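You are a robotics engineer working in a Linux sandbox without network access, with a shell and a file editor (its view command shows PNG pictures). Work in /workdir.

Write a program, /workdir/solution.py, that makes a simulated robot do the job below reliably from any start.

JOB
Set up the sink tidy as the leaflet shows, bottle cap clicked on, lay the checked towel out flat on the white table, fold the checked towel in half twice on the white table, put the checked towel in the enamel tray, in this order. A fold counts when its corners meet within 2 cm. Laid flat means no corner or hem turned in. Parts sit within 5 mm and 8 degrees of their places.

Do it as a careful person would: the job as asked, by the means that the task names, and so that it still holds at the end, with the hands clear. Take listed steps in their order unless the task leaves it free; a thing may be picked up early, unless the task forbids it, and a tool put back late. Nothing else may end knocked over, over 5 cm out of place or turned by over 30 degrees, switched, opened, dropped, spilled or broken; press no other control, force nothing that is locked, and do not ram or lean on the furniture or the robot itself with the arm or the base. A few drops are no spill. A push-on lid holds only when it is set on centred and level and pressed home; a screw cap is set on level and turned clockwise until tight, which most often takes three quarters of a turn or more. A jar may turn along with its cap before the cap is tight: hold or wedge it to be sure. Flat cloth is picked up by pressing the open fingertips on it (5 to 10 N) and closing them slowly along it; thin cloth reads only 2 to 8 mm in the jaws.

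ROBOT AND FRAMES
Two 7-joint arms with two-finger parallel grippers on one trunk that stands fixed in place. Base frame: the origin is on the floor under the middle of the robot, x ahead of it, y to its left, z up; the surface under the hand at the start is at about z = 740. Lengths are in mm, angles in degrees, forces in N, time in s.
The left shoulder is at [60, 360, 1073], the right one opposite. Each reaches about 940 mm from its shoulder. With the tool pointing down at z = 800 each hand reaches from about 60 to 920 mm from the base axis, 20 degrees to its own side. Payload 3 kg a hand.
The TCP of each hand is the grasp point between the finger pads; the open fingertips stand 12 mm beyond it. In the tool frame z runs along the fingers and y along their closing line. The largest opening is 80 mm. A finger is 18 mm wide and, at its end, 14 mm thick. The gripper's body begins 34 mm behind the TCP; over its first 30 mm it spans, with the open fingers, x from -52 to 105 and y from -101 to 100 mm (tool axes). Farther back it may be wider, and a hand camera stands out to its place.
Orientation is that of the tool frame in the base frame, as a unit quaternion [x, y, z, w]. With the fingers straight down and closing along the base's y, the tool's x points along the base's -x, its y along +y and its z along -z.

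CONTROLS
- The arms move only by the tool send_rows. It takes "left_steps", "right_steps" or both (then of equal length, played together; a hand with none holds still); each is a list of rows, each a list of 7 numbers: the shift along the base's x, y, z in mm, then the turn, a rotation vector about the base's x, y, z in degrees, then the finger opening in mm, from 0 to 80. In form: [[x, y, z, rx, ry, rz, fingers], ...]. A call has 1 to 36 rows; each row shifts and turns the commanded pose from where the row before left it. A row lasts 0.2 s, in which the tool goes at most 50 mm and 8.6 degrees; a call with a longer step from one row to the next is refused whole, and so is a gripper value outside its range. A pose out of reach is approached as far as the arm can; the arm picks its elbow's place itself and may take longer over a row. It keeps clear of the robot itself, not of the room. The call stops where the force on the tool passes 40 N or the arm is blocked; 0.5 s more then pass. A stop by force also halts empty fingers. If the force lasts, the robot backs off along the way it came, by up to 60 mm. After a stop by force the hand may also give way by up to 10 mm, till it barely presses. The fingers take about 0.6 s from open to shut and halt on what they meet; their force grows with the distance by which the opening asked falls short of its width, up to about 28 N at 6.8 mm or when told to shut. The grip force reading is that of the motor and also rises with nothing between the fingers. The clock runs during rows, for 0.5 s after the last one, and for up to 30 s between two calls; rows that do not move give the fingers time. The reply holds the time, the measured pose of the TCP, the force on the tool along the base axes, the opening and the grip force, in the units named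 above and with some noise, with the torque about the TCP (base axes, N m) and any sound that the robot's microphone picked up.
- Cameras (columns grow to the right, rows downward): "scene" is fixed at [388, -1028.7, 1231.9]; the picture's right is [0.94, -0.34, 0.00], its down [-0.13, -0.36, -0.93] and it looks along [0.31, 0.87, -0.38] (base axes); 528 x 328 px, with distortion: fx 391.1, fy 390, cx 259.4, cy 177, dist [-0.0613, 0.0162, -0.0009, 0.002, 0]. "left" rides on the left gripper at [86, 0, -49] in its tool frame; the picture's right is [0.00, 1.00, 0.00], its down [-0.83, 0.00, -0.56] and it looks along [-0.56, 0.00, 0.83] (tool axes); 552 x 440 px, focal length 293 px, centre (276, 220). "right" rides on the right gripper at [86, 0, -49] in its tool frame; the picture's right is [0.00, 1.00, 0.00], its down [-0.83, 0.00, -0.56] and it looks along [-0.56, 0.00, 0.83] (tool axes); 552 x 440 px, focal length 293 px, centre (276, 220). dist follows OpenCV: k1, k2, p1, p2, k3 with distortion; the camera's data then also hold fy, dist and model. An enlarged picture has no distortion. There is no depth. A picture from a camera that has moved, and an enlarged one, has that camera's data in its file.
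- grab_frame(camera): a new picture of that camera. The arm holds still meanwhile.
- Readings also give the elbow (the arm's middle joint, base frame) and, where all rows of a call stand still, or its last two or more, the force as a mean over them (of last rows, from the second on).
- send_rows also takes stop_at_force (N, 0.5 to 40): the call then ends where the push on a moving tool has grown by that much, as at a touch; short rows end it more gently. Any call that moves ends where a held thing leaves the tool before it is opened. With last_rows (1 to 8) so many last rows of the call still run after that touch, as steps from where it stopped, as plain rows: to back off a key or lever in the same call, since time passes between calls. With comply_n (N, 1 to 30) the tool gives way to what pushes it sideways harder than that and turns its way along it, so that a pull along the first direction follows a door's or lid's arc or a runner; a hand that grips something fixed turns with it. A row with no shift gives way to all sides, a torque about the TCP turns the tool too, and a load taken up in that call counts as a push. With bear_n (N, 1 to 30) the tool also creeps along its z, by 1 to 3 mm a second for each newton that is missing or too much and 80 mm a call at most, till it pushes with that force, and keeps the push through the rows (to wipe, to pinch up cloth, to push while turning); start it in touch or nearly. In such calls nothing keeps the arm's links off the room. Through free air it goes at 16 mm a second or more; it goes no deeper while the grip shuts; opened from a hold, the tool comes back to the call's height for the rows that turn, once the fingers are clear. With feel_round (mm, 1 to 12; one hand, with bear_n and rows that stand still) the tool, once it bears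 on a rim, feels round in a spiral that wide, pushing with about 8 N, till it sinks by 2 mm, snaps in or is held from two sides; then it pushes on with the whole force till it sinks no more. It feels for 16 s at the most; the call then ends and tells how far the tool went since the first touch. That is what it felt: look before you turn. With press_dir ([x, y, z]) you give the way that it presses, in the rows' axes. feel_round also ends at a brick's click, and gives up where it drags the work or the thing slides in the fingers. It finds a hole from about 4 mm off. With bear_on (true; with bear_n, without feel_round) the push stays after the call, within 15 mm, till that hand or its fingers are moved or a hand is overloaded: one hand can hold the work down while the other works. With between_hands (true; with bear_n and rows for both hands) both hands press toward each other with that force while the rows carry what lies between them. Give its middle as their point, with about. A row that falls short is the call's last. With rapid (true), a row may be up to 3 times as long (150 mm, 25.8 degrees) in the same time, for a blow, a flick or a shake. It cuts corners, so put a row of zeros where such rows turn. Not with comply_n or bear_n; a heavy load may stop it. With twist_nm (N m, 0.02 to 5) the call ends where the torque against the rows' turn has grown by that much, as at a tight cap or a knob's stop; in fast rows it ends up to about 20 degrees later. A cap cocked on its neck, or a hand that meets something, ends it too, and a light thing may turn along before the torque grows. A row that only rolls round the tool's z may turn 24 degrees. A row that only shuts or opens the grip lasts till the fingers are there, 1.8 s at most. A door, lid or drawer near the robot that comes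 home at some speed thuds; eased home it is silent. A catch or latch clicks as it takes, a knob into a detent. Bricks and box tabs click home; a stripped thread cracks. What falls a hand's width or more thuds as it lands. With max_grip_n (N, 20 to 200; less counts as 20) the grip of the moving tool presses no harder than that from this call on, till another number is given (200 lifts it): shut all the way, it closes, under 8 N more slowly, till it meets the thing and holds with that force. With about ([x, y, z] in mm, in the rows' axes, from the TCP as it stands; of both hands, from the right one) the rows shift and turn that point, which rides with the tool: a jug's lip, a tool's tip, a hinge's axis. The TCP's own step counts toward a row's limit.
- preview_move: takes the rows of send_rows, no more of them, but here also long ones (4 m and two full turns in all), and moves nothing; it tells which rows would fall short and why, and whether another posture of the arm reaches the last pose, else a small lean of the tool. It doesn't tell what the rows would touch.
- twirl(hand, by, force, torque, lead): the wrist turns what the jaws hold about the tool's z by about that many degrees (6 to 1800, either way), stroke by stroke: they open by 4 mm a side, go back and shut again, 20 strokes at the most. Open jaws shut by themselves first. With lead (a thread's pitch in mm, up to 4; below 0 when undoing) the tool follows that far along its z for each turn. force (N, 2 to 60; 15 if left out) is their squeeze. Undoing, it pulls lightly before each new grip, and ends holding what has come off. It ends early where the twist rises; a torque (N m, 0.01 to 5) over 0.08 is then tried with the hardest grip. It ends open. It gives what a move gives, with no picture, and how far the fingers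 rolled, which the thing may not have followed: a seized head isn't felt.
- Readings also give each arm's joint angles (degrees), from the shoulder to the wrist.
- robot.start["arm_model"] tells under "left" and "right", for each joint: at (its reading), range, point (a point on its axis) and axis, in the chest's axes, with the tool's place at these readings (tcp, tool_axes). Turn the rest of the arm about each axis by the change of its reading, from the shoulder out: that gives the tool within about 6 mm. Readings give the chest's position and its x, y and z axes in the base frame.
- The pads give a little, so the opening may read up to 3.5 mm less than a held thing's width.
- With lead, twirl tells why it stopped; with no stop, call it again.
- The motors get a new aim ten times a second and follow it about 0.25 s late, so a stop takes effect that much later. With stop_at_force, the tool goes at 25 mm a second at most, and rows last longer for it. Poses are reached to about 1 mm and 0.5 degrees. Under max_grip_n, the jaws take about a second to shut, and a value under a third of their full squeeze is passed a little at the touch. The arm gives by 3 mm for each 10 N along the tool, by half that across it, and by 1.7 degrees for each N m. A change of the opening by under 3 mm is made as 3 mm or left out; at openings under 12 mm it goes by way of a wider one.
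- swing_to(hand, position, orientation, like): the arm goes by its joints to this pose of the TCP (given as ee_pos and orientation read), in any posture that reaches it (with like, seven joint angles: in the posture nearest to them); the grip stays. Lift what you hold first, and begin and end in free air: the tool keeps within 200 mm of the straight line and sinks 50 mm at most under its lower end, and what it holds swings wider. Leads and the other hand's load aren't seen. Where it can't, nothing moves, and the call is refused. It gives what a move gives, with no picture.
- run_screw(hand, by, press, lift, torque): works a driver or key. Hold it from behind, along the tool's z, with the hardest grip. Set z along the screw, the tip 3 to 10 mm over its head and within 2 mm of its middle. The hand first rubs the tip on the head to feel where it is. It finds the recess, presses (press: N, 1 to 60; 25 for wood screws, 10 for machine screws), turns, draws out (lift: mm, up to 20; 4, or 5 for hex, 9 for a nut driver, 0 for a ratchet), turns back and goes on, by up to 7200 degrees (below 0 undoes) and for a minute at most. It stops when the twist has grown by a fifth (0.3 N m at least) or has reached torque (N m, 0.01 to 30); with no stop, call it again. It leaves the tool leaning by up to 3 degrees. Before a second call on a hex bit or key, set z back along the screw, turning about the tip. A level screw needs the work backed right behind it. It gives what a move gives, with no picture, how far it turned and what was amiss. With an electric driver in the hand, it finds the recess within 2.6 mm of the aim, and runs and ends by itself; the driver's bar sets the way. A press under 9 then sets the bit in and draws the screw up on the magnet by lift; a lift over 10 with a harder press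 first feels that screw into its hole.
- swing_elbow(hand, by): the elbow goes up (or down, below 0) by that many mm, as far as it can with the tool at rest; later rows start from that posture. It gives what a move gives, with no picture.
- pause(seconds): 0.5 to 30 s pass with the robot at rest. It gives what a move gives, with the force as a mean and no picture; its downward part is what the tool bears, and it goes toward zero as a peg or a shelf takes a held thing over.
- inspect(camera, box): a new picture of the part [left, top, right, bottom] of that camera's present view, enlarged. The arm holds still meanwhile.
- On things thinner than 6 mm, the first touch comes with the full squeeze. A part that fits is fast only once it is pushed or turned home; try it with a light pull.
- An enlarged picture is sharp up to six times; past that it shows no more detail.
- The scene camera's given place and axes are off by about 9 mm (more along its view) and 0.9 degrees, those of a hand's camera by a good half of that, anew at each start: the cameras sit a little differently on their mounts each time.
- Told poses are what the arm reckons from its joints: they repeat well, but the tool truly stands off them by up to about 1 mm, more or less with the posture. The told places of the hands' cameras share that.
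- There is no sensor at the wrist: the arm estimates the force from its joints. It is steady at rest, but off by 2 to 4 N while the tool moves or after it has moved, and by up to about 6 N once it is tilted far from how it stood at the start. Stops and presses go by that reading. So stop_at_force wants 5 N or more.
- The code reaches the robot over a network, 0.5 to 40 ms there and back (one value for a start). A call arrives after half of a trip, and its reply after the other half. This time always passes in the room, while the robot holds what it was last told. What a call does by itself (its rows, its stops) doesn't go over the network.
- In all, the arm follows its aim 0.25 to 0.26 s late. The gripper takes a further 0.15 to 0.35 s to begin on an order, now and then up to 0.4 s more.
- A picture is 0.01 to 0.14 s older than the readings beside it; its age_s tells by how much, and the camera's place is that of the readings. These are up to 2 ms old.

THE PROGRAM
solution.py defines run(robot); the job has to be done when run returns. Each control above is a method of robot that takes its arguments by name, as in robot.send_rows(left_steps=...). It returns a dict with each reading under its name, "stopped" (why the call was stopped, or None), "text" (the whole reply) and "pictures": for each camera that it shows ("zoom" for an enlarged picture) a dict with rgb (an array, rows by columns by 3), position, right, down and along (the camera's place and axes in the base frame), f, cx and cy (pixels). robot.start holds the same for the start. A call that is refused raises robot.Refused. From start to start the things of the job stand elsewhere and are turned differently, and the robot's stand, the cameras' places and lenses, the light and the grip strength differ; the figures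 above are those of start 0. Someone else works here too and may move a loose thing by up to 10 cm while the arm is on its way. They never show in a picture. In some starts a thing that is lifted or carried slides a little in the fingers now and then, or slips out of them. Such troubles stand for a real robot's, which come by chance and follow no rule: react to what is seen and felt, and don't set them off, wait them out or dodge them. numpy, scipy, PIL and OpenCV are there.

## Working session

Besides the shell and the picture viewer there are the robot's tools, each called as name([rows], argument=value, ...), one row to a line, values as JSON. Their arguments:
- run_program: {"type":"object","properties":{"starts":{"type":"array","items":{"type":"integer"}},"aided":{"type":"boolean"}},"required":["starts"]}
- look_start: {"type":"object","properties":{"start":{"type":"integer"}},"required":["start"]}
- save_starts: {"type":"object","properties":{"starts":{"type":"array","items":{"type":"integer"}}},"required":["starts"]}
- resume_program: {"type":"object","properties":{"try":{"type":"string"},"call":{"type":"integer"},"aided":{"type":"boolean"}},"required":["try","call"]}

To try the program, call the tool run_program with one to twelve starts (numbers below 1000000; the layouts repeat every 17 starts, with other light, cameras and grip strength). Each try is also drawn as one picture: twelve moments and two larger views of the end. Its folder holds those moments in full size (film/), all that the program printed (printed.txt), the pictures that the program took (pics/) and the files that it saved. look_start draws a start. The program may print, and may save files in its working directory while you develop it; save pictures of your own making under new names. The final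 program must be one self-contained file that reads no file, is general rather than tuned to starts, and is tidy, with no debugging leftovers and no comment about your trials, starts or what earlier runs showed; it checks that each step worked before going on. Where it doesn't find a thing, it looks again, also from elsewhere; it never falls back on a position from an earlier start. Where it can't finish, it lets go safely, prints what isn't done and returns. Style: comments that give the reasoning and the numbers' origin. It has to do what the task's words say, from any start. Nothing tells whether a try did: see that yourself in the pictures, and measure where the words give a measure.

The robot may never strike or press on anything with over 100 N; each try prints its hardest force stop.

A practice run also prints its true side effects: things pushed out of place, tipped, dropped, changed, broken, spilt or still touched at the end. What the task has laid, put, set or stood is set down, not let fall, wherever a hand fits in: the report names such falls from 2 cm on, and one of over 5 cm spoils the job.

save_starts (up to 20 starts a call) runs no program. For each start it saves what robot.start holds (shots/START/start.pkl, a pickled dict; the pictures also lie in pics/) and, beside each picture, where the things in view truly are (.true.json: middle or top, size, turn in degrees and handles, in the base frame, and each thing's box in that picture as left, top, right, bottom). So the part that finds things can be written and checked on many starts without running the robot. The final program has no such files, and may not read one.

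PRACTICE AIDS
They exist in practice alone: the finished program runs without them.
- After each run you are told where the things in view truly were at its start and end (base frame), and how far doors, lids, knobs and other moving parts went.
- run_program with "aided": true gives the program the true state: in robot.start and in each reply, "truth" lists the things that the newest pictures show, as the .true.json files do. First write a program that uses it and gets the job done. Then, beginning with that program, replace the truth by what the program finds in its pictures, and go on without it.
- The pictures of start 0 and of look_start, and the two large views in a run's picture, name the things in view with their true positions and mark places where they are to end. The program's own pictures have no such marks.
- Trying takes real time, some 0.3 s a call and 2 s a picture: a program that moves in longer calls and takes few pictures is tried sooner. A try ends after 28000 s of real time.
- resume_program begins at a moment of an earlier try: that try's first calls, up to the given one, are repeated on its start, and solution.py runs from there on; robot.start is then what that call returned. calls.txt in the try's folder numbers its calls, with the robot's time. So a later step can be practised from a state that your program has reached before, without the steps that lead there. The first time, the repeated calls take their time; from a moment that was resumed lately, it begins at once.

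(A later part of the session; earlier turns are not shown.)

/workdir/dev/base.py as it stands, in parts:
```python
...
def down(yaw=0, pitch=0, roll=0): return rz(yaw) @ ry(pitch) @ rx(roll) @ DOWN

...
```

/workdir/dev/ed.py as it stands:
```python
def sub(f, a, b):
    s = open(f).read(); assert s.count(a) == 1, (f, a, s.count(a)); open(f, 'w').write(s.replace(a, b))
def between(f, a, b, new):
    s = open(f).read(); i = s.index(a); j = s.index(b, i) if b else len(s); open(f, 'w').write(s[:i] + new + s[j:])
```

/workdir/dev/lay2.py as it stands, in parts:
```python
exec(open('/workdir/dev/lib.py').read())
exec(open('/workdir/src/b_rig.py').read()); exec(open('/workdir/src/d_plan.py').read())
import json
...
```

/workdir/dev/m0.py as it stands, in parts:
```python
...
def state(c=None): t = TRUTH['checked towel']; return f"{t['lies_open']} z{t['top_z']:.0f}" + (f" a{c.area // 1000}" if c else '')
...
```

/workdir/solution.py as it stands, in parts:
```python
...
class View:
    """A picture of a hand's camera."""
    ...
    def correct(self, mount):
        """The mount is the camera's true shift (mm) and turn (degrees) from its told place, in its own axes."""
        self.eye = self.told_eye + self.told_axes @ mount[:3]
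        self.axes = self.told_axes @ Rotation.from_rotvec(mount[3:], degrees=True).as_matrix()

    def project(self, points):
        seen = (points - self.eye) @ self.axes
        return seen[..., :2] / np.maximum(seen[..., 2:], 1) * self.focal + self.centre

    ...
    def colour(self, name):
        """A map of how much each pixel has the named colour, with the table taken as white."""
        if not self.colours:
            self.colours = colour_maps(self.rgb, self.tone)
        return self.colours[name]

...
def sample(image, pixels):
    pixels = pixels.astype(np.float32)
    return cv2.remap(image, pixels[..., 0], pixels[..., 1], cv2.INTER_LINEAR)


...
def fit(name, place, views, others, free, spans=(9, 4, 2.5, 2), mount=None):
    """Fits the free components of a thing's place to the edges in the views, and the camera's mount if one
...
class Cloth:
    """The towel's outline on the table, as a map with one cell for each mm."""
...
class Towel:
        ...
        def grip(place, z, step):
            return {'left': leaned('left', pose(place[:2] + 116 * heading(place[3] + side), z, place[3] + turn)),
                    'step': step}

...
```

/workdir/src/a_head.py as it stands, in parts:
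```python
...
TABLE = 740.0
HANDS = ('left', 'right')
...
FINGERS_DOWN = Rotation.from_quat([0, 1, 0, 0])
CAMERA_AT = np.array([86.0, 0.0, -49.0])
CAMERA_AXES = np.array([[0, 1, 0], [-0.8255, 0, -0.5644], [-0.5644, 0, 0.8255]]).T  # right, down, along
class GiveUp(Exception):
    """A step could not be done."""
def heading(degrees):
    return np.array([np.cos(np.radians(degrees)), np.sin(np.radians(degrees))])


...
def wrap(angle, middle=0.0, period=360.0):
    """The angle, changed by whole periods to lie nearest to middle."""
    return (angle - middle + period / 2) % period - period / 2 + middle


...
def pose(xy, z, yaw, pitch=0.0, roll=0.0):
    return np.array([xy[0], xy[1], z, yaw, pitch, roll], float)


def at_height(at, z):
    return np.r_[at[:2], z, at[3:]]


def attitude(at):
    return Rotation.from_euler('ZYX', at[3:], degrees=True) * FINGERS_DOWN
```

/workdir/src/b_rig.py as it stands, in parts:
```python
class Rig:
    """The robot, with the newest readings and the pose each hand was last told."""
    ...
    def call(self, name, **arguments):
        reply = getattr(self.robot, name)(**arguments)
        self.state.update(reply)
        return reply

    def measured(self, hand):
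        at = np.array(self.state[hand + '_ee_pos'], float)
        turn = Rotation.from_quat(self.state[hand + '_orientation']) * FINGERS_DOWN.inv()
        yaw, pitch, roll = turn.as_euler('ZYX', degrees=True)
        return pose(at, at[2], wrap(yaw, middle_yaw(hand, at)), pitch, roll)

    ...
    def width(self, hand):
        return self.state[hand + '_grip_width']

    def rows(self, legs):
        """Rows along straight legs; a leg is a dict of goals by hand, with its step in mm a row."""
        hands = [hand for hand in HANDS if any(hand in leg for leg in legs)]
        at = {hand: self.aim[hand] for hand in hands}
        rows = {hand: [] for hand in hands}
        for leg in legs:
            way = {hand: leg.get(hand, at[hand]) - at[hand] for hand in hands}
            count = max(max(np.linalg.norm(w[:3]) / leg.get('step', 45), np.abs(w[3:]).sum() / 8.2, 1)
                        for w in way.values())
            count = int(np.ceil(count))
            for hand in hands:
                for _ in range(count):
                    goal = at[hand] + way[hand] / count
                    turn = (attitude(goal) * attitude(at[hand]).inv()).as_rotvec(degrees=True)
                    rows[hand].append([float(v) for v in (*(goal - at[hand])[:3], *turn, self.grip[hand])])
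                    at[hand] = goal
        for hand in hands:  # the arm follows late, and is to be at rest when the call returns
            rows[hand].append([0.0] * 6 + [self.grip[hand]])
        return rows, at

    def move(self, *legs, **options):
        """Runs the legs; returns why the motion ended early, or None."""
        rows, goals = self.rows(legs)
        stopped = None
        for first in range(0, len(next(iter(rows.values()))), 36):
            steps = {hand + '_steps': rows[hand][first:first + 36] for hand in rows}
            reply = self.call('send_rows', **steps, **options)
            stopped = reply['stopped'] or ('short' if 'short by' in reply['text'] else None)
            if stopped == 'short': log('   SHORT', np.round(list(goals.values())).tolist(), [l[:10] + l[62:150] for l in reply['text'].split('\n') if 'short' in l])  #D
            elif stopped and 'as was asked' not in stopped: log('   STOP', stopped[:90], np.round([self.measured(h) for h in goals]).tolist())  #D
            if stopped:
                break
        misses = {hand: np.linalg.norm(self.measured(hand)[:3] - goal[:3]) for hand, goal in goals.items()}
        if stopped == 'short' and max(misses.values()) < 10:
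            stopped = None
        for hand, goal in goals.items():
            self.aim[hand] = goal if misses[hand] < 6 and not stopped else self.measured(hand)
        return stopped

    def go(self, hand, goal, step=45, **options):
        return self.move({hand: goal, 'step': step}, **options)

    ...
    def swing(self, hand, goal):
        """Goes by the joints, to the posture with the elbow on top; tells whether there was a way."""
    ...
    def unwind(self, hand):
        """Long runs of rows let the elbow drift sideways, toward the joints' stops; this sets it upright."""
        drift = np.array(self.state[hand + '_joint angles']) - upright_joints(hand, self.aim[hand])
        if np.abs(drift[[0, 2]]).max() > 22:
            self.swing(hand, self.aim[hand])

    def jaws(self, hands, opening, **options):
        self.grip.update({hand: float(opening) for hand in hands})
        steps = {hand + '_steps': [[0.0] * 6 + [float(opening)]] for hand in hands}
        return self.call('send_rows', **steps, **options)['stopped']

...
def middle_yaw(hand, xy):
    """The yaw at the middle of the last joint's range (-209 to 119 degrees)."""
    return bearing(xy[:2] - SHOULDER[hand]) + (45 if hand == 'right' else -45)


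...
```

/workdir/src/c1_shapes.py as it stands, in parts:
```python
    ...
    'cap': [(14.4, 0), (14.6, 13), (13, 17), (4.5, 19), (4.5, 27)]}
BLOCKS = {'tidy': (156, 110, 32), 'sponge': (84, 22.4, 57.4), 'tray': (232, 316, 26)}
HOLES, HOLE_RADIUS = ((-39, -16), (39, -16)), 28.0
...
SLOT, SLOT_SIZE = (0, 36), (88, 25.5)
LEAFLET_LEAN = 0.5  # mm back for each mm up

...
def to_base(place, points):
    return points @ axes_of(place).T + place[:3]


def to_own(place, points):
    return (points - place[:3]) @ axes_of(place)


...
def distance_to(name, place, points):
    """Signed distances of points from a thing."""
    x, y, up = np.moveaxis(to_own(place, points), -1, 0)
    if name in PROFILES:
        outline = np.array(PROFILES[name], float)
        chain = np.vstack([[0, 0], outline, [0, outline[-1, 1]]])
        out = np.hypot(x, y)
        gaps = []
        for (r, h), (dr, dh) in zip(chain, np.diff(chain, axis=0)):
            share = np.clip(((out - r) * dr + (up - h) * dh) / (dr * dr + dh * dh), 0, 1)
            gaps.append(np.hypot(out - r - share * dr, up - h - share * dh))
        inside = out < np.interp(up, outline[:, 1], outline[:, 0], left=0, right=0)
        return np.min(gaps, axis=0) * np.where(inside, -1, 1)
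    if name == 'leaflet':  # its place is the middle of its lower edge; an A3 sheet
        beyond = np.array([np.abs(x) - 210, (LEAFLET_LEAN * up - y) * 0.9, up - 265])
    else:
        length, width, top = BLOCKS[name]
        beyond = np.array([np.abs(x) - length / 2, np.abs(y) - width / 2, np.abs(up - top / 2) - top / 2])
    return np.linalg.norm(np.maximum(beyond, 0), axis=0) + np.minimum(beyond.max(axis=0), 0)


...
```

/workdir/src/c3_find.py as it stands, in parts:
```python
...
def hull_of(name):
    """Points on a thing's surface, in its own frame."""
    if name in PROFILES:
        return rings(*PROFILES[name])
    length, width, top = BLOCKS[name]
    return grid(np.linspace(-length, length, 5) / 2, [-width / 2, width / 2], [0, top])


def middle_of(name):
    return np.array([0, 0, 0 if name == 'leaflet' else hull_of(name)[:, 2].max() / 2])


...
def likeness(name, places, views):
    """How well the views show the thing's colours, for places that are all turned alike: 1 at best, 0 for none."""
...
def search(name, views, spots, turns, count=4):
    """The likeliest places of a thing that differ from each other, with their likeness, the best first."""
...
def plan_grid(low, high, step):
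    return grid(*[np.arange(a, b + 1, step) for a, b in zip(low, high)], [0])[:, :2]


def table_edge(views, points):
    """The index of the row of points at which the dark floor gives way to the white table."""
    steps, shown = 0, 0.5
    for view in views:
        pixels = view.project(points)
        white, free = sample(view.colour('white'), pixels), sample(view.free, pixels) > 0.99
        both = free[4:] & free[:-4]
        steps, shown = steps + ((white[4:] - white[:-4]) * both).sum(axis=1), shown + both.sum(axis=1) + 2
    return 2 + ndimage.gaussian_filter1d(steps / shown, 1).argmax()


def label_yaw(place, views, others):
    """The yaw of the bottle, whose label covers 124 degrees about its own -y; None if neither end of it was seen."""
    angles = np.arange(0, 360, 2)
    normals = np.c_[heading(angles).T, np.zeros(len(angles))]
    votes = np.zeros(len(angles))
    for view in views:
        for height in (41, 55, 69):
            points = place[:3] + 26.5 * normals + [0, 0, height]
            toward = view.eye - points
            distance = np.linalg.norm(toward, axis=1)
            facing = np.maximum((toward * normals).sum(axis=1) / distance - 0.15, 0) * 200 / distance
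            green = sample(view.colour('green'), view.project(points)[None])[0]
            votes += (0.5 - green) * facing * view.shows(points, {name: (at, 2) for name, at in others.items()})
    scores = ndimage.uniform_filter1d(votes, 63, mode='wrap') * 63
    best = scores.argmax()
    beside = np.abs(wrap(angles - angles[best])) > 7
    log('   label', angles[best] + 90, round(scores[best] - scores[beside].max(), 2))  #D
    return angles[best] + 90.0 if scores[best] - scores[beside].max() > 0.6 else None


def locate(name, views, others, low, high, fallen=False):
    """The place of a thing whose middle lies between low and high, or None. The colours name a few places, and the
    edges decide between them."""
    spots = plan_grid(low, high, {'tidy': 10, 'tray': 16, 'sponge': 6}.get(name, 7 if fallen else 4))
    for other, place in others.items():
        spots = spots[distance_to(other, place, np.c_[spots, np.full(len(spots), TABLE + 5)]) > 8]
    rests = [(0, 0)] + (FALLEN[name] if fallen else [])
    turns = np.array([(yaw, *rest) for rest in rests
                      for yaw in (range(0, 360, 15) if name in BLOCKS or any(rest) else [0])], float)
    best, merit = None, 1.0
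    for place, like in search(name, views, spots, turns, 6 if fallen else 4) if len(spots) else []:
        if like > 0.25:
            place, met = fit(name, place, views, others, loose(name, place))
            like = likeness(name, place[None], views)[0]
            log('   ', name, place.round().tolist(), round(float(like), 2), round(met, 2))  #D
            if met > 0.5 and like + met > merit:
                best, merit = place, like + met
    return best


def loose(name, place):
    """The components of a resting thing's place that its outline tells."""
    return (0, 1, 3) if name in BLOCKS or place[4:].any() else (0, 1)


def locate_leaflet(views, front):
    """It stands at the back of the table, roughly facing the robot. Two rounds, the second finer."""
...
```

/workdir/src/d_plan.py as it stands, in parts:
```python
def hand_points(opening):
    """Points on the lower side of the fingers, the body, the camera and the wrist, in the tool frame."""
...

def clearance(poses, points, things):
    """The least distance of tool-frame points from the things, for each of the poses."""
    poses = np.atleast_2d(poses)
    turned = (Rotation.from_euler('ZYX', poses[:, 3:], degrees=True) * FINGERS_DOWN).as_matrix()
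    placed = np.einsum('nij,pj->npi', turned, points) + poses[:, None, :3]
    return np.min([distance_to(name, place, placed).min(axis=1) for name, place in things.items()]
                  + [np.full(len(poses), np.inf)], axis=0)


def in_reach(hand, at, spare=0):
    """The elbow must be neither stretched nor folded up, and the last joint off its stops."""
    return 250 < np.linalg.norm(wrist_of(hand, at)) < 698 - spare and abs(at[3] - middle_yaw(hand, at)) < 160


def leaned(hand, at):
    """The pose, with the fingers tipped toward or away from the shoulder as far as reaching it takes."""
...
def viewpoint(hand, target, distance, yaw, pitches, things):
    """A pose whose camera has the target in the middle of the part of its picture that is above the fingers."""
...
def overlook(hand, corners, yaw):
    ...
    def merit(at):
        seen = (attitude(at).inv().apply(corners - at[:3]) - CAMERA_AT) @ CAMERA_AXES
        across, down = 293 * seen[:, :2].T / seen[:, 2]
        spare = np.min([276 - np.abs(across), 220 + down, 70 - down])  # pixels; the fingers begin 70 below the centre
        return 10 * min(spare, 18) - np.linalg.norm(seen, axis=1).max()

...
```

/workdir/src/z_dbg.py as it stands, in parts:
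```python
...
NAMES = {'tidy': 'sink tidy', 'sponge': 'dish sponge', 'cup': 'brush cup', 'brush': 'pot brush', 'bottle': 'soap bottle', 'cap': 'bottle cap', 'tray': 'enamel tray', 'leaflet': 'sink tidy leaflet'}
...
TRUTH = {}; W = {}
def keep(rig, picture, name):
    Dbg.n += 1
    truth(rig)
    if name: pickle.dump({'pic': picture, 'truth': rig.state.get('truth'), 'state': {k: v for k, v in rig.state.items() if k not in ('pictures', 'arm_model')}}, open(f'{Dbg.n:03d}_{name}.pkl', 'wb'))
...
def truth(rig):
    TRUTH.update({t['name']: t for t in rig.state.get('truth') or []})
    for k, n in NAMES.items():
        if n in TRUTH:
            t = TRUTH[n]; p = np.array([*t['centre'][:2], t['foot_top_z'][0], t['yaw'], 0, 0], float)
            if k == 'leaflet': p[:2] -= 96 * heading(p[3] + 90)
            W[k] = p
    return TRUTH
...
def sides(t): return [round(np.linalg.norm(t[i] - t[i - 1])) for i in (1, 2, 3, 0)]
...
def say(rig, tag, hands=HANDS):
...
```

View /workdir/tmp/a.png

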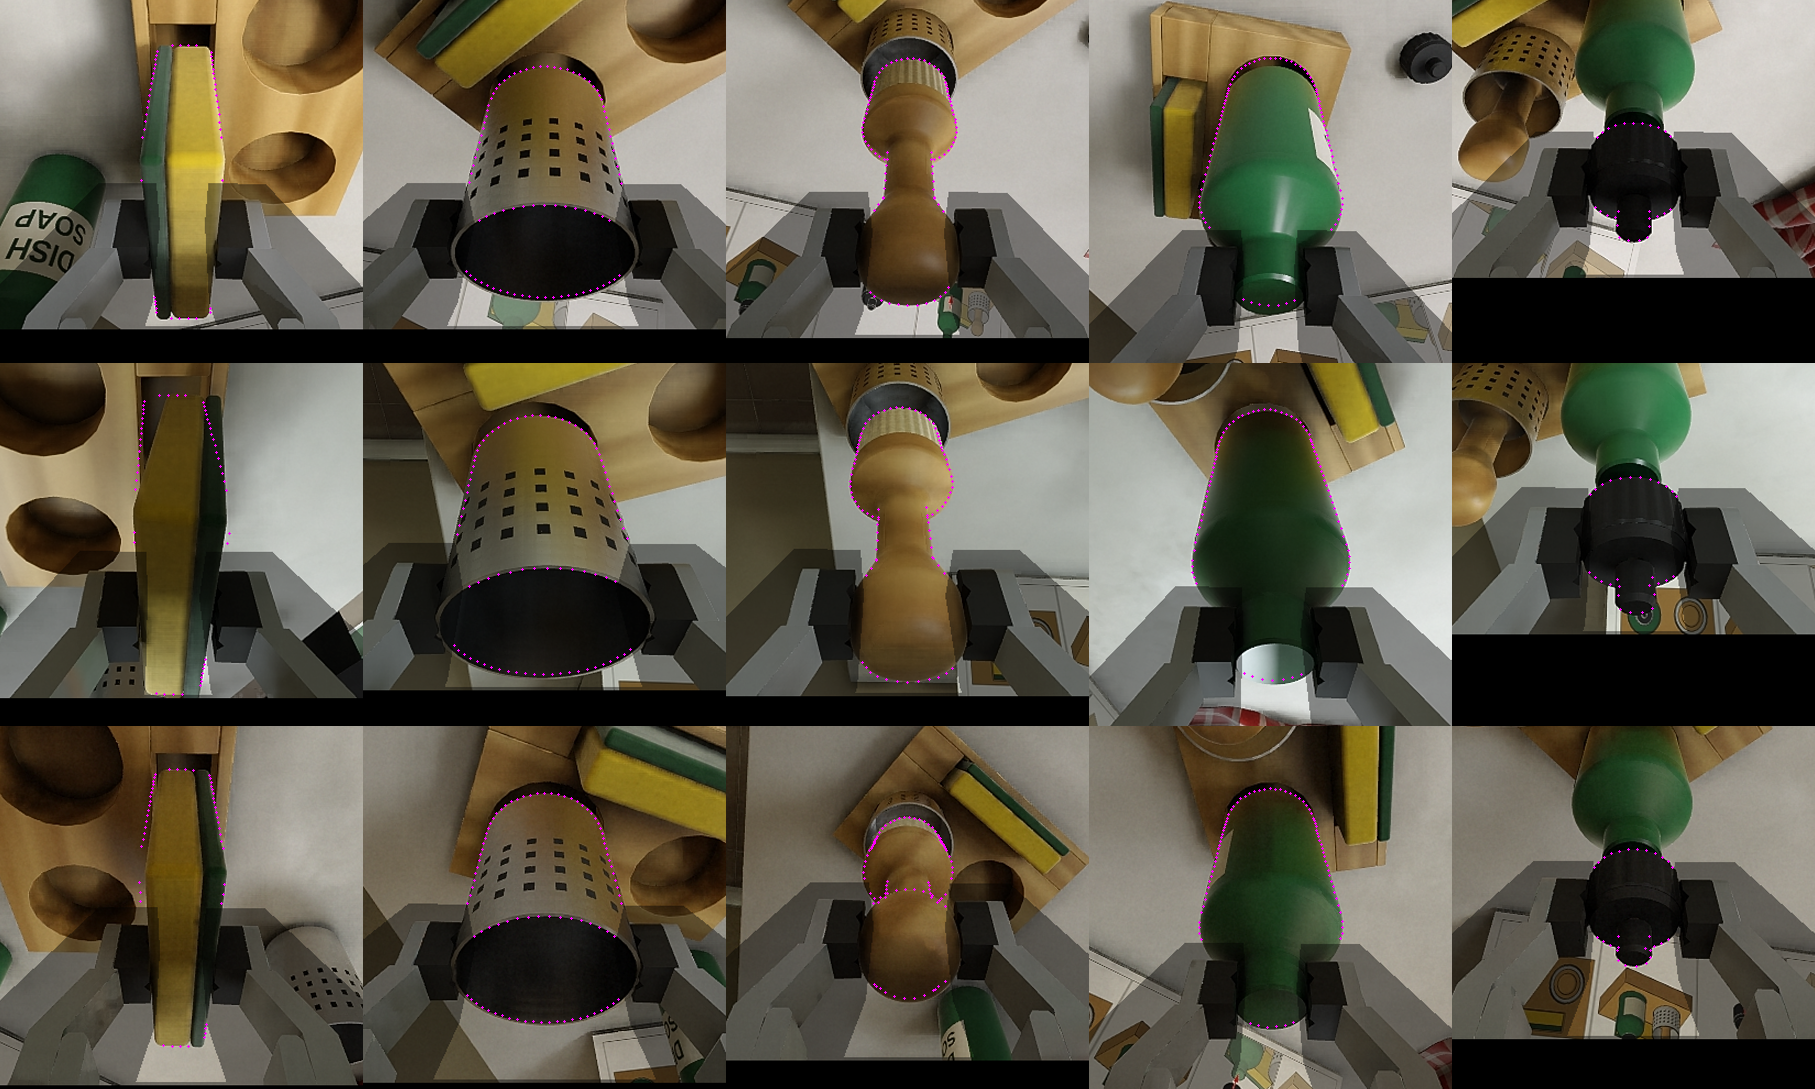

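```bash
cd /workdir; python3 - <<'E'
exec(open('/workdir/dev/ed.py').read())
sub('src/c1_shapes.py',"    if name == 'leaflet':  #","    if name == 'table':\n        return up\n    if name == 'leaflet':  #")
sub('src/c1_shapes.py',"'sponge': (84, 22.4, 57.4), ","'sponge': (83, 22.4, 57), 'squeezed sponge': (83, 16, 57), ")
sub('src/c1_shapes.py',"LEAFLET_LEAN = 0.5","TABLE_TOP = np.array([0, 0, TABLE, 0, 0, 0])\nLEAFLET_LEAN = 0.5")
sub('src/a_head.py',"CAMERA_AT =","UP = np.array([0, 0, 1.0, 0, 0, 0])\nCAMERA_AT =")
f='src/b_rig.py'
sub(f,"        self.state.update(reply)\n","        self.state.update(reply)\n        for l in reply['text'].split('\\n'):  #D\n            if any(k in l.lower() for k in ('sound', 'click', 'thud', 'feel', 'felt')): log('   HEARD', l[:260])  #D\n")
sub(f,'''    def rows(self, legs):''','''    def rows(self, legs, turn_step=8.2):''')
sub(f,"np.abs(w[3:]).sum() / 8.2, 1)","np.abs(w[3:]).sum() / turn_step, 1)")
sub(f,'''    def go(self, hand''','''    def reaches(self, hand, poses):
        """Whether the arm could go through the poses; nothing moves."""
        rows = self.rows([{hand: at, 'step': 200} for at in poses], 40)[0][hand]
        try:
            text = self.robot.preview_move(**{hand + '_steps': rows})['text']
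        except self.robot.Refused:
            return False
        log('   preview', len(rows), text[:200].replace('\\n', ' '))  #D
        return 'short by' not in text

    def go(self, hand''')
f='src/c3_find.py'
between(f,"def table_edge(","def label_yaw(",'''def table_edge(views, axis, across, along):
    """Where, of the values across on that axis, the dark floor gives way to the white table; None if nowhere."""
    plan = np.meshgrid(across, along, indexing='ij')
    points = np.dstack([plan[axis], plan[1 - axis], np.full(plan[0].shape, TABLE)])
    steps, shown = 0, 8
    for view in views:
        pixels = view.project(points)
        white, free = sample(view.colour('white'), pixels), sample(view.free, pixels) > 0.99
        both = free[4:] & free[:-4]
        steps, shown = steps + ((white[4:] - white[:-4]) * both).sum(axis=1), shown + both.sum(axis=1)
    steps = ndimage.gaussian_filter1d(steps / shown, 1)
    log('    edge', across[2 + steps.argmax()], round(float(steps.max()), 2))  #D
    return across[2 + steps.argmax()] if steps.max() > 0.08 else None


''')
sub(f,"> 0.6 else None","> 2 else None")
sub(f,'''    for other, place in others.items():
        spots = spots[distance_to(other, place, np.c_[spots, np.full(len(spots), TABLE + 5)]) > 8]
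''','''    for other, place in others.items():
        spots = spots[distance_to(other, place, np.c_[spots, np.full(len(spots), TABLE + 5)]) > 8]
''')
f='src/d_plan.py'
sub(f,'''    poses = np.atleast_2d(poses)
    turned = (Rotation.from_euler('ZYX', poses[:, 3:], degrees=True) * FINGERS_DOWN).as_matrix()
    placed = np.einsum('nij,pj->npi', turned, points) + poses[:, None, :3]
''','''    poses = np.atleast_2d(poses)
    turned = (Rotation.from_euler('ZYX', poses[:, 3:], degrees=True) * FINGERS_DOWN).as_matrix()
    placed = points @ turned.transpose(0, 2, 1) + poses[:, None, :3]
''')
sub(f,"def clearance(",'''def in_tool(at, points):
    return attitude(at).inv().apply(points - at[:3])


def clearance(''')
sub(f,"(attitude(at).inv().apply(corners - at[:3]) - CAMERA_AT)","(in_tool(at, corners) - CAMERA_AT)")
E
cat > src/e_room.py <<'E'
PARTS = ('sponge', 'cup', 'brush', 'bottle', 'cap')
# For the left and the right hand: high enough to clear the leaflet, and together they show the whole table.
SURVEY = [(pose((480, 380), 1150, 0, 16), pose((470, -340), 1150, 0, 16)),
          (pose((660, 300), 1130, 0, 12), pose((690, -260), 1130, 0, 12)),
          (pose((560, 560), 1130, -70, 14), pose((680, -450), 1130, 30, 12)),
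          (pose((560, 200), 1130, -160, 16), pose((520, -300), 1140, 160, 14))]


class Room:
    """What is known of the table and the things on it, and ways that keep clear of them."""

    def __init__(self, robot):
        self.rig = Rig(robot)
        self.mount = {hand: np.zeros(6) for hand in HANDS}
        self.things = {}
        self.front = self.right = None  # x of the table's front edge, y of its right one
        self.towel = None  # its middle
        self.park = {'left': pose((440, 620), 1020, -45), 'right': pose((480, -380), 1060, 45)}

    def others(self, *names):
        return {name: place for name, place in self.things.items() if name not in names}

    def look(self, hand, tag=''):
        picture = self.rig.call('grab_frame', camera=hand)['pictures'][hand]
        keep(self.rig, picture, tag)  #D
        return View(picture, self.rig.width(hand), self.mount[hand])

    def way(self, hand, goal):
        """The corners of the lowest way to the goal that clears the things: up, across and down."""
        start = self.rig.aim[hand]
        points = hand_points(max(self.rig.grip[hand], 40))
        for level in max(min(start[2], goal[2]), 830) + np.arange(0, 300, 15):
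            ends = [at if at[2] >= level else leaned(hand, at_height(at, level)) for at in (start, goal)]
            if clearance(np.linspace(*ends, 14)[1:-1], points, self.things).min() > 20:
                break
        return [*ends, goal]

    def travel(self, goals):
        """Takes empty hands to their goals. Where the arms hinder each other or the joints wind up, each goes alone."""
        rig = self.rig
        ways = {hand: self.way(hand, goal) for hand, goal in goals.items()}
        if rig.move(*[{hand: ways[hand][k] for hand in goals} for k in range(3)]):
            for hand, goal in [*goals.items()] * 2:
                rig.unwind(hand)
                if np.abs(rig.aim[hand] - goal).max() > 3 and rig.move(*[{hand: at} for at in self.way(hand, goal)]):
                    if min(rig.aim[hand][2], goal[2]) > 1000:  # a swing may sag by 50 mm
                        rig.swing(hand, goal)
        for hand in goals:
            if rig.aim[hand][2] > 850:
                rig.unwind(hand)
        return all(np.abs(rig.aim[hand] - goal).max() < 12 for hand, goal in goals.items())

    def orbit(self, hand, target, distance, count, pitches=(0, 15, -12, 30, 42), tag='orbit'):
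        """Yields views of the target from so many sides."""
        yaws = middle_yaw(hand, target) + np.arange(-135, 136, 15)
        poses = [viewpoint(hand, target, distance, yaw, pitches, self.things) for yaw in yaws]
        poses = [at for at in poses if at is not None]
        if poses and abs(poses[-1][3] - self.rig.aim[hand][3]) < abs(poses[0][3] - self.rig.aim[hand][3]):
            poses.reverse()
        self.rig.grip[hand] = 80.0
        for k in np.unique(np.linspace(0, len(poses) - 1, count).round()) if poses else []:
            self.travel({hand: poses[int(k)]})
            yield self.look(hand, tag)

    def far_views(self, shift=0):
        views = {hand: [] for hand in HANDS}
        self.rig.grip.update(left=80.0, right=80.0)
        for poses in SURVEY:
            self.travel({hand: at + np.r_[-shift, shift, np.zeros(4)] for hand, at in zip(HANDS, poses)})
            for hand in HANDS:
                views[hand].append(self.look(hand, 'survey'))
        return views

    def area(self, name):
        """The corners of the part of the table where the thing can be."""
        if name == 'tray':
            return np.array([[self.front + 80, 100], [self.front + 620, 900]])
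        return np.array([[self.front + 12, self.right + 12], [self.things['leaflet'][0] + 50, 100]])

    def find_table(self, views):
        self.front = table_edge(views, 0, np.arange(150, 600, 1.5), np.arange(-480, -100, 20))
        if self.front is None:
            return False
        self.right = table_edge(views, 1, np.arange(-800, -400, 1.5), self.front + np.arange(20, 400, 20))
        leaflet = locate_leaflet(views, self.front)
        self.things = {} if leaflet is None else {'leaflet': leaflet}
        return self.right is not None and leaflet is not None

    def calibrate(self, hand, name, far, distance):
        """Finds a big thing and circles it. Seen from all sides, near and far, its edges tell both where it is and
        how the camera really sits. The near views are added to the far ones."""
        turns = np.array([(yaw, 0.0, 0.0) for yaw in range(0, 180, 10)])
        place, like = search(name, far, plan_grid(*self.area(name), 10), turns, 1)[0]
        near = list(self.orbit(hand, place[:3] + [0, 0, 30], distance, 4, tag=name + '_orbit')) if like > 0.4 else []
        if len(near) < 3:
            return False
        fits = []
        for turn in (0, 180):  # the colours do not tell the tidy's front from its back
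            mount = self.mount[hand].copy()
            for view in near:
                view.correct(mount)
            fits.append((*fit(name, place + [0, 0, 0, turn, 0, 0], near, {}, (0, 1, 3), (16, 9, 4, 2.5, 2), mount), mount))
        place, _, mount = max(fits, key=lambda result: result[1])
        far += near
        for view in far:
            view.correct(mount)
        place, met = fit(name, place, far, self.others(name), (0, 1, 3), (9, 4, 2.5, 2, 2), mount)
        log('   calibrated', name, round(float(like), 2), [round(f[1], 2) for f in fits], round(met, 2), mount.round(1))  #D
        if met > 0.72:
            self.things[name], self.mount[hand] = place, mount
        return met > 0.72

    def survey(self):
        for shift in (0, 35, -35):
            views = self.far_views(shift)
            if (self.find_table(views['right']) and self.calibrate('right', 'tidy', views['right'], 240)
                    and self.calibrate('left', 'tray', views['left'], 350)):
                break
        else:
            raise GiveUp('the table, the leaflet, the tidy or the tray is not to be seen')
        self.front = table_edge(views['right'], 0, self.front + np.arange(-30, 30), np.arange(-480, -100, 20)) or self.front
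        cloth = max((Cloth(view) for view in views['left'][:len(SURVEY)]), key=lambda cloth: cloth.area)
        self.towel = cloth.middle if cloth.area else np.array([self.front + 250, 50])
        order = ('bottle', 'sponge', 'brush', 'cap', 'cup')  # the plainest first, for each rules its place out
        for name in order:
            place = locate(name, views['right'], self.things, *self.area(name))
            if place is not None:
                self.things[name] = place
        for name in order:
            if name not in self.things:
                self.find(name, self.area(name).mean(axis=0))
        errors(self)  #D

    def find(self, name, near):
        """Looks for a thing that has been moved or has fallen: first around a point, then all over the table, and
        at last from close by."""
        hand = 'left' if name == 'tray' else 'right'
        self.things.pop(name, None)
        low, high = self.area(name)
        views = list(self.orbit(hand, np.r_[near, TABLE], 400, 3, tag='find'))
        place = locate(name, views, self.things, np.maximum(low, near - 220), np.minimum(high, near + 220), True)
        if place is None:
            place = locate(name, self.far_views(20)[hand], self.things, low, high, True)
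        if place is None:
            raise GiveUp(f'the {name} is not to be found')
        if name in PARTS:
            middle = to_base(place, middle_of(name))
            views = list(self.orbit(hand, middle, 230, 3, tag='close'))
            closer = locate(name, views, self.things, middle[:2] - 21, middle[:2] + 21, True)
            place = place if closer is None else closer
        self.things[name] = place
        errors(self, name)  #D

    def confirm(self, name, views):
        """Whether the views show the thing within a few mm of where it was thought; its place is refined."""
        before = self.things[name]
        place, met = fit(name, before, views, self.others(name), loose(name, before), (12, 5, 2.5, 2))
        like = likeness(name, place[None], views)[0]
        log('   confirm', name, (place - before)[[0, 1, 3]].round(1).tolist(), round(met, 2), round(float(like), 2))  #D
        if met < 0.5 or np.linalg.norm(place[:2] - before[:2]) > 12:
            return False
        self.things[name] = place
        return True
E
cat > src/f_tidy.py <<'E'
# From the leaflet, in its order: where each part's foot belongs in the tidy's frame, turned like the tidy. That puts
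# the sponge's green side outward and the bottle's label to the front.
SEATS = {'sponge': (*SLOT, 6), 'cup': (*HOLES[0], 6), 'brush': (*HOLES[0], 10), 'bottle': (*HOLES[1], 6),
         'cap': (*HOLES[1], 106)}
DEPTHS = {'sponge': 26, 'cup': 26, 'brush': 62, 'bottle': 26, 'cap': 14}  # how far each goes in, or on
GRIP_HEIGHTS = {'sponge': 54, 'cup': 62, 'brush': 90, 'bottle': 112, 'cap': 16}  # near the top, to clear the others
OPENINGS = {'sponge': (45, 15, 36), 'cup': (76, 0, 64), 'brush': (56, 0, 44), 'bottle': (48, 0, 40),
            'cap': (54, 0, 44)}  # to come, to hold, to let go


def grip_pose(name, place, grip):
    """A grip is a shift along the part's length, the hand's yaw from the part's, and the hand's pitch and roll."""
    along, turn, pitch, roll = grip
    xy = place[:2] + along * heading(place[3])
    return pose(xy, place[2] + GRIP_HEIGHTS[name], wrap(place[3] + turn, middle_yaw('right', xy)), pitch, roll)


class Assembly:
    """The right hand sets up the sink tidy."""

    def __init__(self, room):
        self.room, self.rig = room, room.rig

    def seat(self, name):
        tidy = self.room.things['tidy']
        place = np.r_[to_base(tidy, np.array(SEATS[name], float)), tidy[3:]]
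        return np.r_[self.room.things['bottle'][:2], place[2:]] if name == 'cap' else place

    def merits(self, name, place, grips, opening):
        """Grips are good that clear the other things and are in easy reach, there and well above."""
        poses = np.array([grip_pose(name, place, grip) for grip in grips])
        clear = np.minimum(clearance(poses, hand_points(opening), self.room.others(name)), 16)
        reached = [in_reach('right', at) and in_reach('right', at + 130 * UP) for at in poses]
        twist = poses[:, 3] - middle_yaw('right', place)
        return np.where(reached, clear, -999) - np.abs(twist + 30) / 60 - np.maximum(np.abs(twist) - 145, 0) / 3

    def plan(self, name):
        """The grips on the part where it stands and at its seat. A round part may be turned on the way, and a sponge
        that is taken askew turns to lie along the pads."""
        flat = name == 'sponge'
        turns = [side + off for side in (0, 180) for off in range(-20, 21, 10)] if flat else range(0, 360, 10)
        grips = np.array([(along, turn, pitch, roll) for along in ((0, -22, 22) if flat else (0,)) for turn in turns
                          for pitch in (0, 12, -12, 22, 32) for roll in (range(-18, 19, 9) if flat else (0,))], float)
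        along, turn, pitch, roll = grips.T
        askew = np.abs(wrap(turn, 0, 180)) * flat
        here = self.merits(name, self.room.things[name], grips, OPENINGS[name][0]) - askew / 5 - np.abs(roll) / 4
        there = self.merits(name, self.seat(name), grips, OPENINGS[name][2]) - 99 * (askew + np.abs(roll))
        leeway = {'sponge': 20, 'bottle': 0}.get(name, 180)
        alike = (along[:, None] == along) & (pitch[:, None] == pitch) & (np.abs(wrap(turn[:, None] - turn)) <= leeway)
        merit = np.minimum.outer(here, there) + 0.2 * np.maximum.outer(here, there) - np.abs(pitch) / 5 - np.abs(along) / 8
        first, last = np.unravel_index(np.where(alike, merit, -np.inf).argmax(), merit.shape)
        log('  plan', name, grips[first], grips[last], round(here[first], 1), round(there[last], 1))  #D
        if min(here[first], there[last]) < -25:
            raise GiveUp(f'there is no room to take the {name}')
        return grips[first], grips[last]

    def read_label(self):
        """Goes round the bottle until an end of its label has been seen well."""
        room, views = self.room, []
        for view in room.orbit('right', room.things['bottle'][:3] + [0, 0, 50], 210, 4, (-12, 0, 15, 30, 42), 'label'):
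            views.append(view)
            if not room.confirm('bottle', views):
                return False
            yaw = label_yaw(room.things['bottle'], views, room.others('bottle'))
            if yaw is not None:
                room.things['bottle'][3] = yaw
                return True
        return False

    def carry(self, name, load, goal):
        """Takes the held part, given as points in the tool frame, to the goal, no higher than the things on the way
        demand. Tells whether it arrived."""
        rig = self.rig
        points = np.vstack([hand_points(rig.width('right')), load])
        things = {**self.room.others(name), 'table': TABLE_TOP + 10 * UP}
        for _ in range(3):
            start = rig.aim['right']
            count = 3 + int(max(np.linalg.norm((goal - start)[:2]) / 28, np.abs(goal - start)[3:].sum() / 8))
            way = np.linspace(at_height(start, min(start[2], goal[2])), at_height(goal, min(start[2], goal[2])), count)
            for at in way:
                while at[2] < 1100 and clearance(at, points, things)[0] < 9:
                    at[2] += 5
            heights = ndimage.maximum_filter1d(np.maximum(way[:, 2], np.r_[start[2], np.zeros(count - 2), goal[2]]), 3)
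            way[:, 2] = np.minimum(np.maximum.accumulate(heights), np.maximum.accumulate(heights[::-1])[::-1])
            stopped = rig.move(*[{'right': at, 'step': 30} for at in (*way, goal)])
            if not stopped or rig.width('right') < 8:
                break
        say(rig, 'carried', ['right'])  #D
        return not stopped and rig.width('right') > 8

    def held_place(self, name, view, expected):
        """Where the view shows the part in the fingers, in which it may have slid; None if it is not there."""
        shape = 'squeezed sponge' if name == 'sponge' else name
        place, met = fit(shape, expected, [view], self.room.others(name), (0, 1, 2), (20, 9, 4, 2.5, 2))
        like = likeness(name, expected[None], [view])[0]
        log('   held', (place - expected)[:3].round(1).tolist(), round(met, 2), round(float(like), 2), 'true', (W[name] - expected)[:3].round(1).tolist() if name in W else '', TRUTH.get(NAMES[name], {}).get('tilt'))  #D
        if name == 'sponge' and like < 0.3:
            return None
        # A single view is good to about 3 mm, which is worse than the grip itself unless the part has slid.
        return place if met > 0.6 and np.linalg.norm((place - expected)[:3]) > 4.5 else expected

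    def lower(self, goal):
        """Goes down to a little below the goal, or till the part touches; gives the height that is then left."""
        self.rig.go('right', goal - 3 * UP, 4, stop_at_force=8)
        return self.rig.measured('right')[2] - goal[2]

    def insert(self, name, goal):
        """Lowers the part into its seat. The holes leave about 1.3 mm of play, so it may have to feel for them."""
        rig = self.rig
        left = self.lower(goal)
        log('   lowered', round(left, 1))  #D
        if left > 0.6 * DEPTHS[name]:
            rig.call('send_rows', right_steps=[[0.0] * 6 + [rig.grip['right']]] * 4, bear_n=8, feel_round=4,
                     press_dir=[0, 0, -1])
            rig.aim['right'] = np.r_[rig.measured('right')[:3], goal[3:]]
            log('   felt', (rig.aim['right'] - goal)[:3].round(1))  #D
            left = self.lower(at_height(rig.aim['right'], goal[2]))
            log('   lowered', round(left, 1))  #D
        if left > 0.6 * DEPTHS[name]:
            return False
        if name == 'cap':
            rig.shift(['right'], (0, 0, -14), 1.5, stop_at_force=28)
            say(rig, f'pressed {goal[2]:.1f}', ['right'])  #D
        return True

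    def let_go(self, opening):
        self.rig.jaws(['right'], opening)
        at = self.rig.aim['right']
        self.rig.move({'right': at + 30 * UP, 'step': 15}, {'right': leaned('right', at_height(at, 945))})

    def put(self, name):
        """One attempt to bring a standing part to its seat; tells whether it went in."""
        room, rig = self.room, self.rig
        if name == 'bottle' and not self.read_label():
            return False
        first, last = self.plan(name)
        wide, hold, narrow = OPENINGS[name]
        if name == 'sponge': hold = V['hold']  #D
        rig.grip['right'] = float(wide)
        if not (room.travel({'right': grip_pose(name, room.things[name], first) + 70 * UP})
                and room.confirm(name, [room.look('right', name + '_hover')])):
            return False
        errors(room, name)  #D
        pick = grip_pose(name, room.things[name], first)
        if rig.move({'right': pick + 45 * UP, 'step': 25}, {'right': pick + 20 * UP, 'step': 25}, {'right': pick, 'step': 10}):
            return False
        rig.jaws(['right'], hold)
        if name == 'sponge':  # the jaws overshoot on it, and it springs back slowly
            rig.call('pause', seconds=0.5)
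        say(rig, name + ' gripped', ['right'])  #D
        seat, above = self.seat(name), (DEPTHS[name] + 16) * UP
        goal = grip_pose(name, seat, last)
        load = in_tool(goal, to_base(seat, hull_of(name)))
        if rig.width('right') > 8 and self.carry(name, load, goal + above):
            view = room.look('right', name + '_over')
            held = self.held_place(name, view, seat + above)
            if held is not None:
                slid = np.r_[(held - seat - above)[:3], 0, 0, 0]
                slid[:2] += V['off'] * heading(goal[3] + V['way'])  #D
                tidy = room.things['tidy']
                place, met = fit('tidy', tidy, [view], {**room.others('tidy'), name: held}, (0, 1, 3))
                log('   tidy', (place - tidy)[[0, 1, 3]].round(1), round(met, 2))  #D
                if met > 0.5 and np.linalg.norm((place - tidy)[:2]) < 6:
                    rig.go('right', goal + above - slid, 10)
                    if self.insert(name, goal - slid):
                        room.things[name] = seat + np.r_[(rig.measured('right') - goal + slid)[:2], np.zeros(4)]
                        self.let_go(narrow)
                        return True
                # The seat is not as it was seen, so the part goes back while the tidy is looked at anew.
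                if self.carry(name, load, pick + 16 * UP):
                    self.lower(pick)
                    self.let_go(wide)
                    room.find('tidy', tidy[:2])
                    return False
        room.things[name] = np.r_[rig.aim['right'][:2], TABLE, 0, 0, 0]
        self.let_go(wide)
        return False

    def is_seated(self, name):
        room, seat = self.room, self.seat(name)
        place, met = fit(name, room.things[name], [room.look('right', name + '_done')], room.others(name), loose(name, seat))
        log('   SEATED', name, (place - seat)[[0, 1, 3]].round(1).tolist(), round(met, 2), seated(self.rig, name))  #D
        return met > 0.35 and np.linalg.norm((place - seat)[:2]) < (20 if name == 'sponge' else 5)

    def build(self):
        room = self.room
        for name in SEATS:
            for _ in range(6):
                if room.things[name][4:].any():
                    self.stand_up(name)
                elif self.put(name) and self.is_seated(name):
                    break
                room.find(name, room.things[name][:2])
            else:
                raise GiveUp(f'the {name} is not in its place')

    def stand_up(self, name):
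        raise GiveUp('fallen')
E
cat >> src/z_dbg.py <<'E'
def errors(room, *names):
    log('   err', *[f"{n} {np.r_[(to_base(p, middle_of(n))[:2] - (TRUTH[NAMES[n]]['centre'][:2] if n != 'leaflet' else W[n][:2])), wrap(p[3] - W[n][3], 0, 180 if n == 'tray' else 360) if n not in ('cup', 'cap', 'brush') else 0].round(1).tolist()}" + (f" rest {p[4:]} true {TRUTH[NAMES[n]]['tilt']}" if p[4:].any() or TRUTH[NAMES[n]]['tilt'] > 5 else '') for n, p in room.things.items() if n in W and (not names or n in names)])
def seated(rig, name):
    if name not in W: return ''
    return 'true', (to_own(W['tidy'], W[name][:3]) - SEATS[name]).round(1).tolist(), round(wrap(W[name][3] - W['tidy'][3])), TRUTH[NAMES[name]]['tilt']
E
cat > dev/v2.py <<'E'
V = dict(plateau=140, more=1, high=806, gap=55, aside=-1, tube=(32, 44))
def run(robot):
    room = Room(robot); rig = room.rig; truth(rig)
    try:
        room.survey(); s = TIDYX.index(int(W['tidy'][0])); log('front', room.front, TRUTH['white table']['top'][0] - 365)
        V.update(hold=15, off=(0, 0, 2.2, 3)[s % 4], way=(0, 90, 180, 270)[s // 4 % 4]); log(V)
        Assembly(room).build(); say(rig, 'built')
        print([seated(rig, n)[1:] for n in SEATS])
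    except GiveUp as e: print('GAVE UP', e)
TIDYX = [501, 646, 609, 547, 568, 578, 513, 502, 617, 607, 581, 556, 569, 422, 651, 461, 671]
E
dev/mk.sh v2; cat > tmp/t.py <<'E'
exec(open('/workdir/solution.py').read())
def log(*a): print(*a)
import time
L=pickle.load(open('/workdir/tmp/layouts.pkl','rb'))
for s in sorted(L):
    r=Room.__new__(Room); r.rig=None; r.things=dict(L[s]['T']); A=Assembly(r); print(s); t0=time.process_time()
    for n in SEATS: A.plan(n); r.things[n]=A.seat(n)
print(time.process_time()-t0)
E
python3 tmp/t.py | awk '/^[0-9]/{printf "\n%s",$0; next} {gsub(/  plan /,""); gsub(/\. +/," "); gsub(/\[ +/,"["); gsub(/\.\]/,"]"); printf " | %s",$0}'
```

```text
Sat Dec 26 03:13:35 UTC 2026

0 | sponge [0 180 0 0] [0 180 0 0] 13.0 15.2 | cup [0 150 0 0] [0 230 0 0] 16.0 16.0 | brush [0 270 0 0] [0 230 0 0] 15.9 16.0 | bottle [0 190 0 0] [0 190 0 0] 15.4 15.2 | cap [0 20 0 0] [0 240 0 0] 13.0 10.9
1 | sponge [0 200 0 0] [0 180 0 0] 10.2 14.5 | cup [0 260 0 0] [0 270 0 0] 16.0 16.0 | brush [0 120 0 0] [0 270 0 0] 15.9 16.0 | bottle [0 310 0 0] [0 310 0 0] 15.3 15.4 | cap [0 270 0 0] [0 280 0 0] 16.0 10.9
2 | sponge [-22 0 0 0] [-22 0 0 0] 14.1 15.1 | cup [0 140 0 0] [0 290 0 0] 15.9 15.9 | brush [0 10 0 0] [0 300 0 0] 15.9 16.0 | bottle [0 260 0 0] [0 260 0 0] 15.2 15.2 | cap [0 30 0 0] [0 310 0 0] 16.0 10.8
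3 | sponge [22 180 -12 0] [22 180 -12 0] 14.7 13.9 | cup [0 240 0 0] [0 230 0 0] 16.0 15.7 | brush [0 200 0 0] [0 210 0 0] 15.9 15.9 | bottle [0 260 0 0] [0 260 0 0] 15.4 15.3 | cap [0 60 0 0] [0 220 0 0] 15.9 10.9
4 | sponge [0 0 0 0] [0 0 0 0] 14.2 14.3 | cup [0 330 0 0] [0 110 0 0] 16.0 15.9 | brush [0 250 0 0] [0 110 0 0] 16.0 15.9 | bottle [0 80 0 0] [0 80 0 0] 15.8 15.7 | cap [0 340 0 0] [0 100 0 0] 16.0 10.9
5 | sponge [0 180 0 -18] [0 180 0 0] 8.6 15.2 | cup [0 190 0 0] [0 110 0 0] 16.0 15.5 | brush [0 70 0 0] [0 140 0 0] 15.7 16.0 | bottle [0 190 0 0] [0 190 0 0] 15.2 15.0 | cap [0 270 22 0] [0 130 22 0] 15.9 9.4
6 | sponge [0 20 0 0] [0 0 0 0] 5.2 15.3 | cup [0 260 0 0] [0 290 0 0] 15.9 15.6 | brush [0 20 22 0] [0 310 22 0] 16.0 13.5 | bottle [0 350 0 0] [0 350 0 0] 15.5 15.5 | cap [0 150 0 0] [0 320 0 0] 16.0 10.9
7 | sponge [0 0 0 0] [0 0 0 0] 16.0 15.2 | cup [0 150 0 0] [0 50 0 0] 16.0 15.9 | brush [0 220 0 0] [0 40 0 0] 16.0 15.9 | bottle [0 90 0 0] [0 90 0 0] 15.3 15.2 | cap [0 190 0 0] [0 40 0 0] 16.0 10.9
8 | sponge [0 0 0 0] [0 0 0 0] 14.8 14.7 | cup [0 20 0 0] [0 80 0 0] 16.0 15.9 | brush [0 250 0 0] [0 80 0 0] 16.0 15.9 | bottle [0 80 -12 0] [0 80 -12 0] 15.9 15.8 | cap [0 200 0 0] [0 70 0 0] 15.9 10.9
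9 | sponge [-22 200 12 0] [-22 180 12 0] 10.6 11.6 | cup [0 20 0 0] [0 50 0 0] 15.9 15.3 | brush [0 200 0 0] [0 10 0 0] 16.0 16.0 | bottle [0 310 0 0] [0 310 0 0] 15.0 15.0 | cap [0 260 12 0] [0 10 12 0] 16.0 10.4
10 | sponge [0 -20 0 0] [0 0 0 0] 9.1 15.2 | cup [0 230 -12 0] [0 270 -12 0] 16.0 15.4 | brush [0 190 0 0] [0 300 0 0] 15.9 15.9 | bottle [0 20 0 0] [0 20 0 0] 14.9 14.9 | cap [0 300 0 0] [0 310 0 0] 16.0 10.9
11 | sponge [0 0 0 0] [0 0 0 0] 15.1 14.3 | cup [0 140 0 0] [0 100 0 0] 16.0 15.9 | brush [0 250 0 0] [0 110 0 0] 15.9 16.0 | bottle [0 20 0 0] [0 20 0 0] 14.6 14.7 | cap [0 210 0 0] [0 100 0 0] 14.4 10.9
12 | sponge [0 0 0 -18] [0 0 0 0] 11.4 14.1 | cup [0 290 0 0] [0 250 0 0] 16.0 16.0 | brush [0 90 0 0] [0 250 0 0] 16.0 16.0 | bottle [0 330 0 0] [0 330 0 0] 14.9 14.7 | cap [0 350 0 0] [0 250 0 0] 15.9 10.9
13 | sponge [0 0 0 0] [0 0 0 0] 15.4 14.4 | cup [0 280 0 0] [0 90 0 0] 15.9 15.8 | brush [0 200 12 0] [0 100 12 0] 16.0 14.4 | bottle [0 10 0 0] [0 10 0 0] 14.8 14.7 | cap [0 120 32 0] [0 90 32 0] -9.3 8.9
14 | sponge [0 180 0 0] [0 180 0 0] 15.9 14.3 | cup [0 130 0 0] [0 290 0 0] 15.9 14.3 | brush [0 280 0 0] [0 280 0 0] 16.0 16.0 | bottle [0 210 0 0] [0 210 0 0] 14.7 14.8 | cap [0 110 0 0] [0 280 0 0] 16.0 10.9
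15 | sponge [0 -10 0 0] [0 0 0 0] 13.1 14.9 | cup [0 80 0 0] [0 60 0 0] 15.9 15.9 | brush [0 310 0 0] [0 60 0 0] 16.0 15.9 | bottle [0 50 0 0] [0 50 0 0] 15.9 15.9 | cap [0 310 0 0] [0 60 0 0] 16.0 10.9
16 | sponge [0 0 0 0] [0 0 0 0] 14.8 14.9 | cup [0 80 0 0] [0 70 0 0] 15.9 15.9 | brush [0 330 0 0] [0 70 0 0] 16.0 15.9 | bottle [0 20 0 0] [0 20 0 0] 15.3 15.3 | cap [0 230 0 0] [0 60 0 0] 16.0 10.9
0.4756953150000012
```

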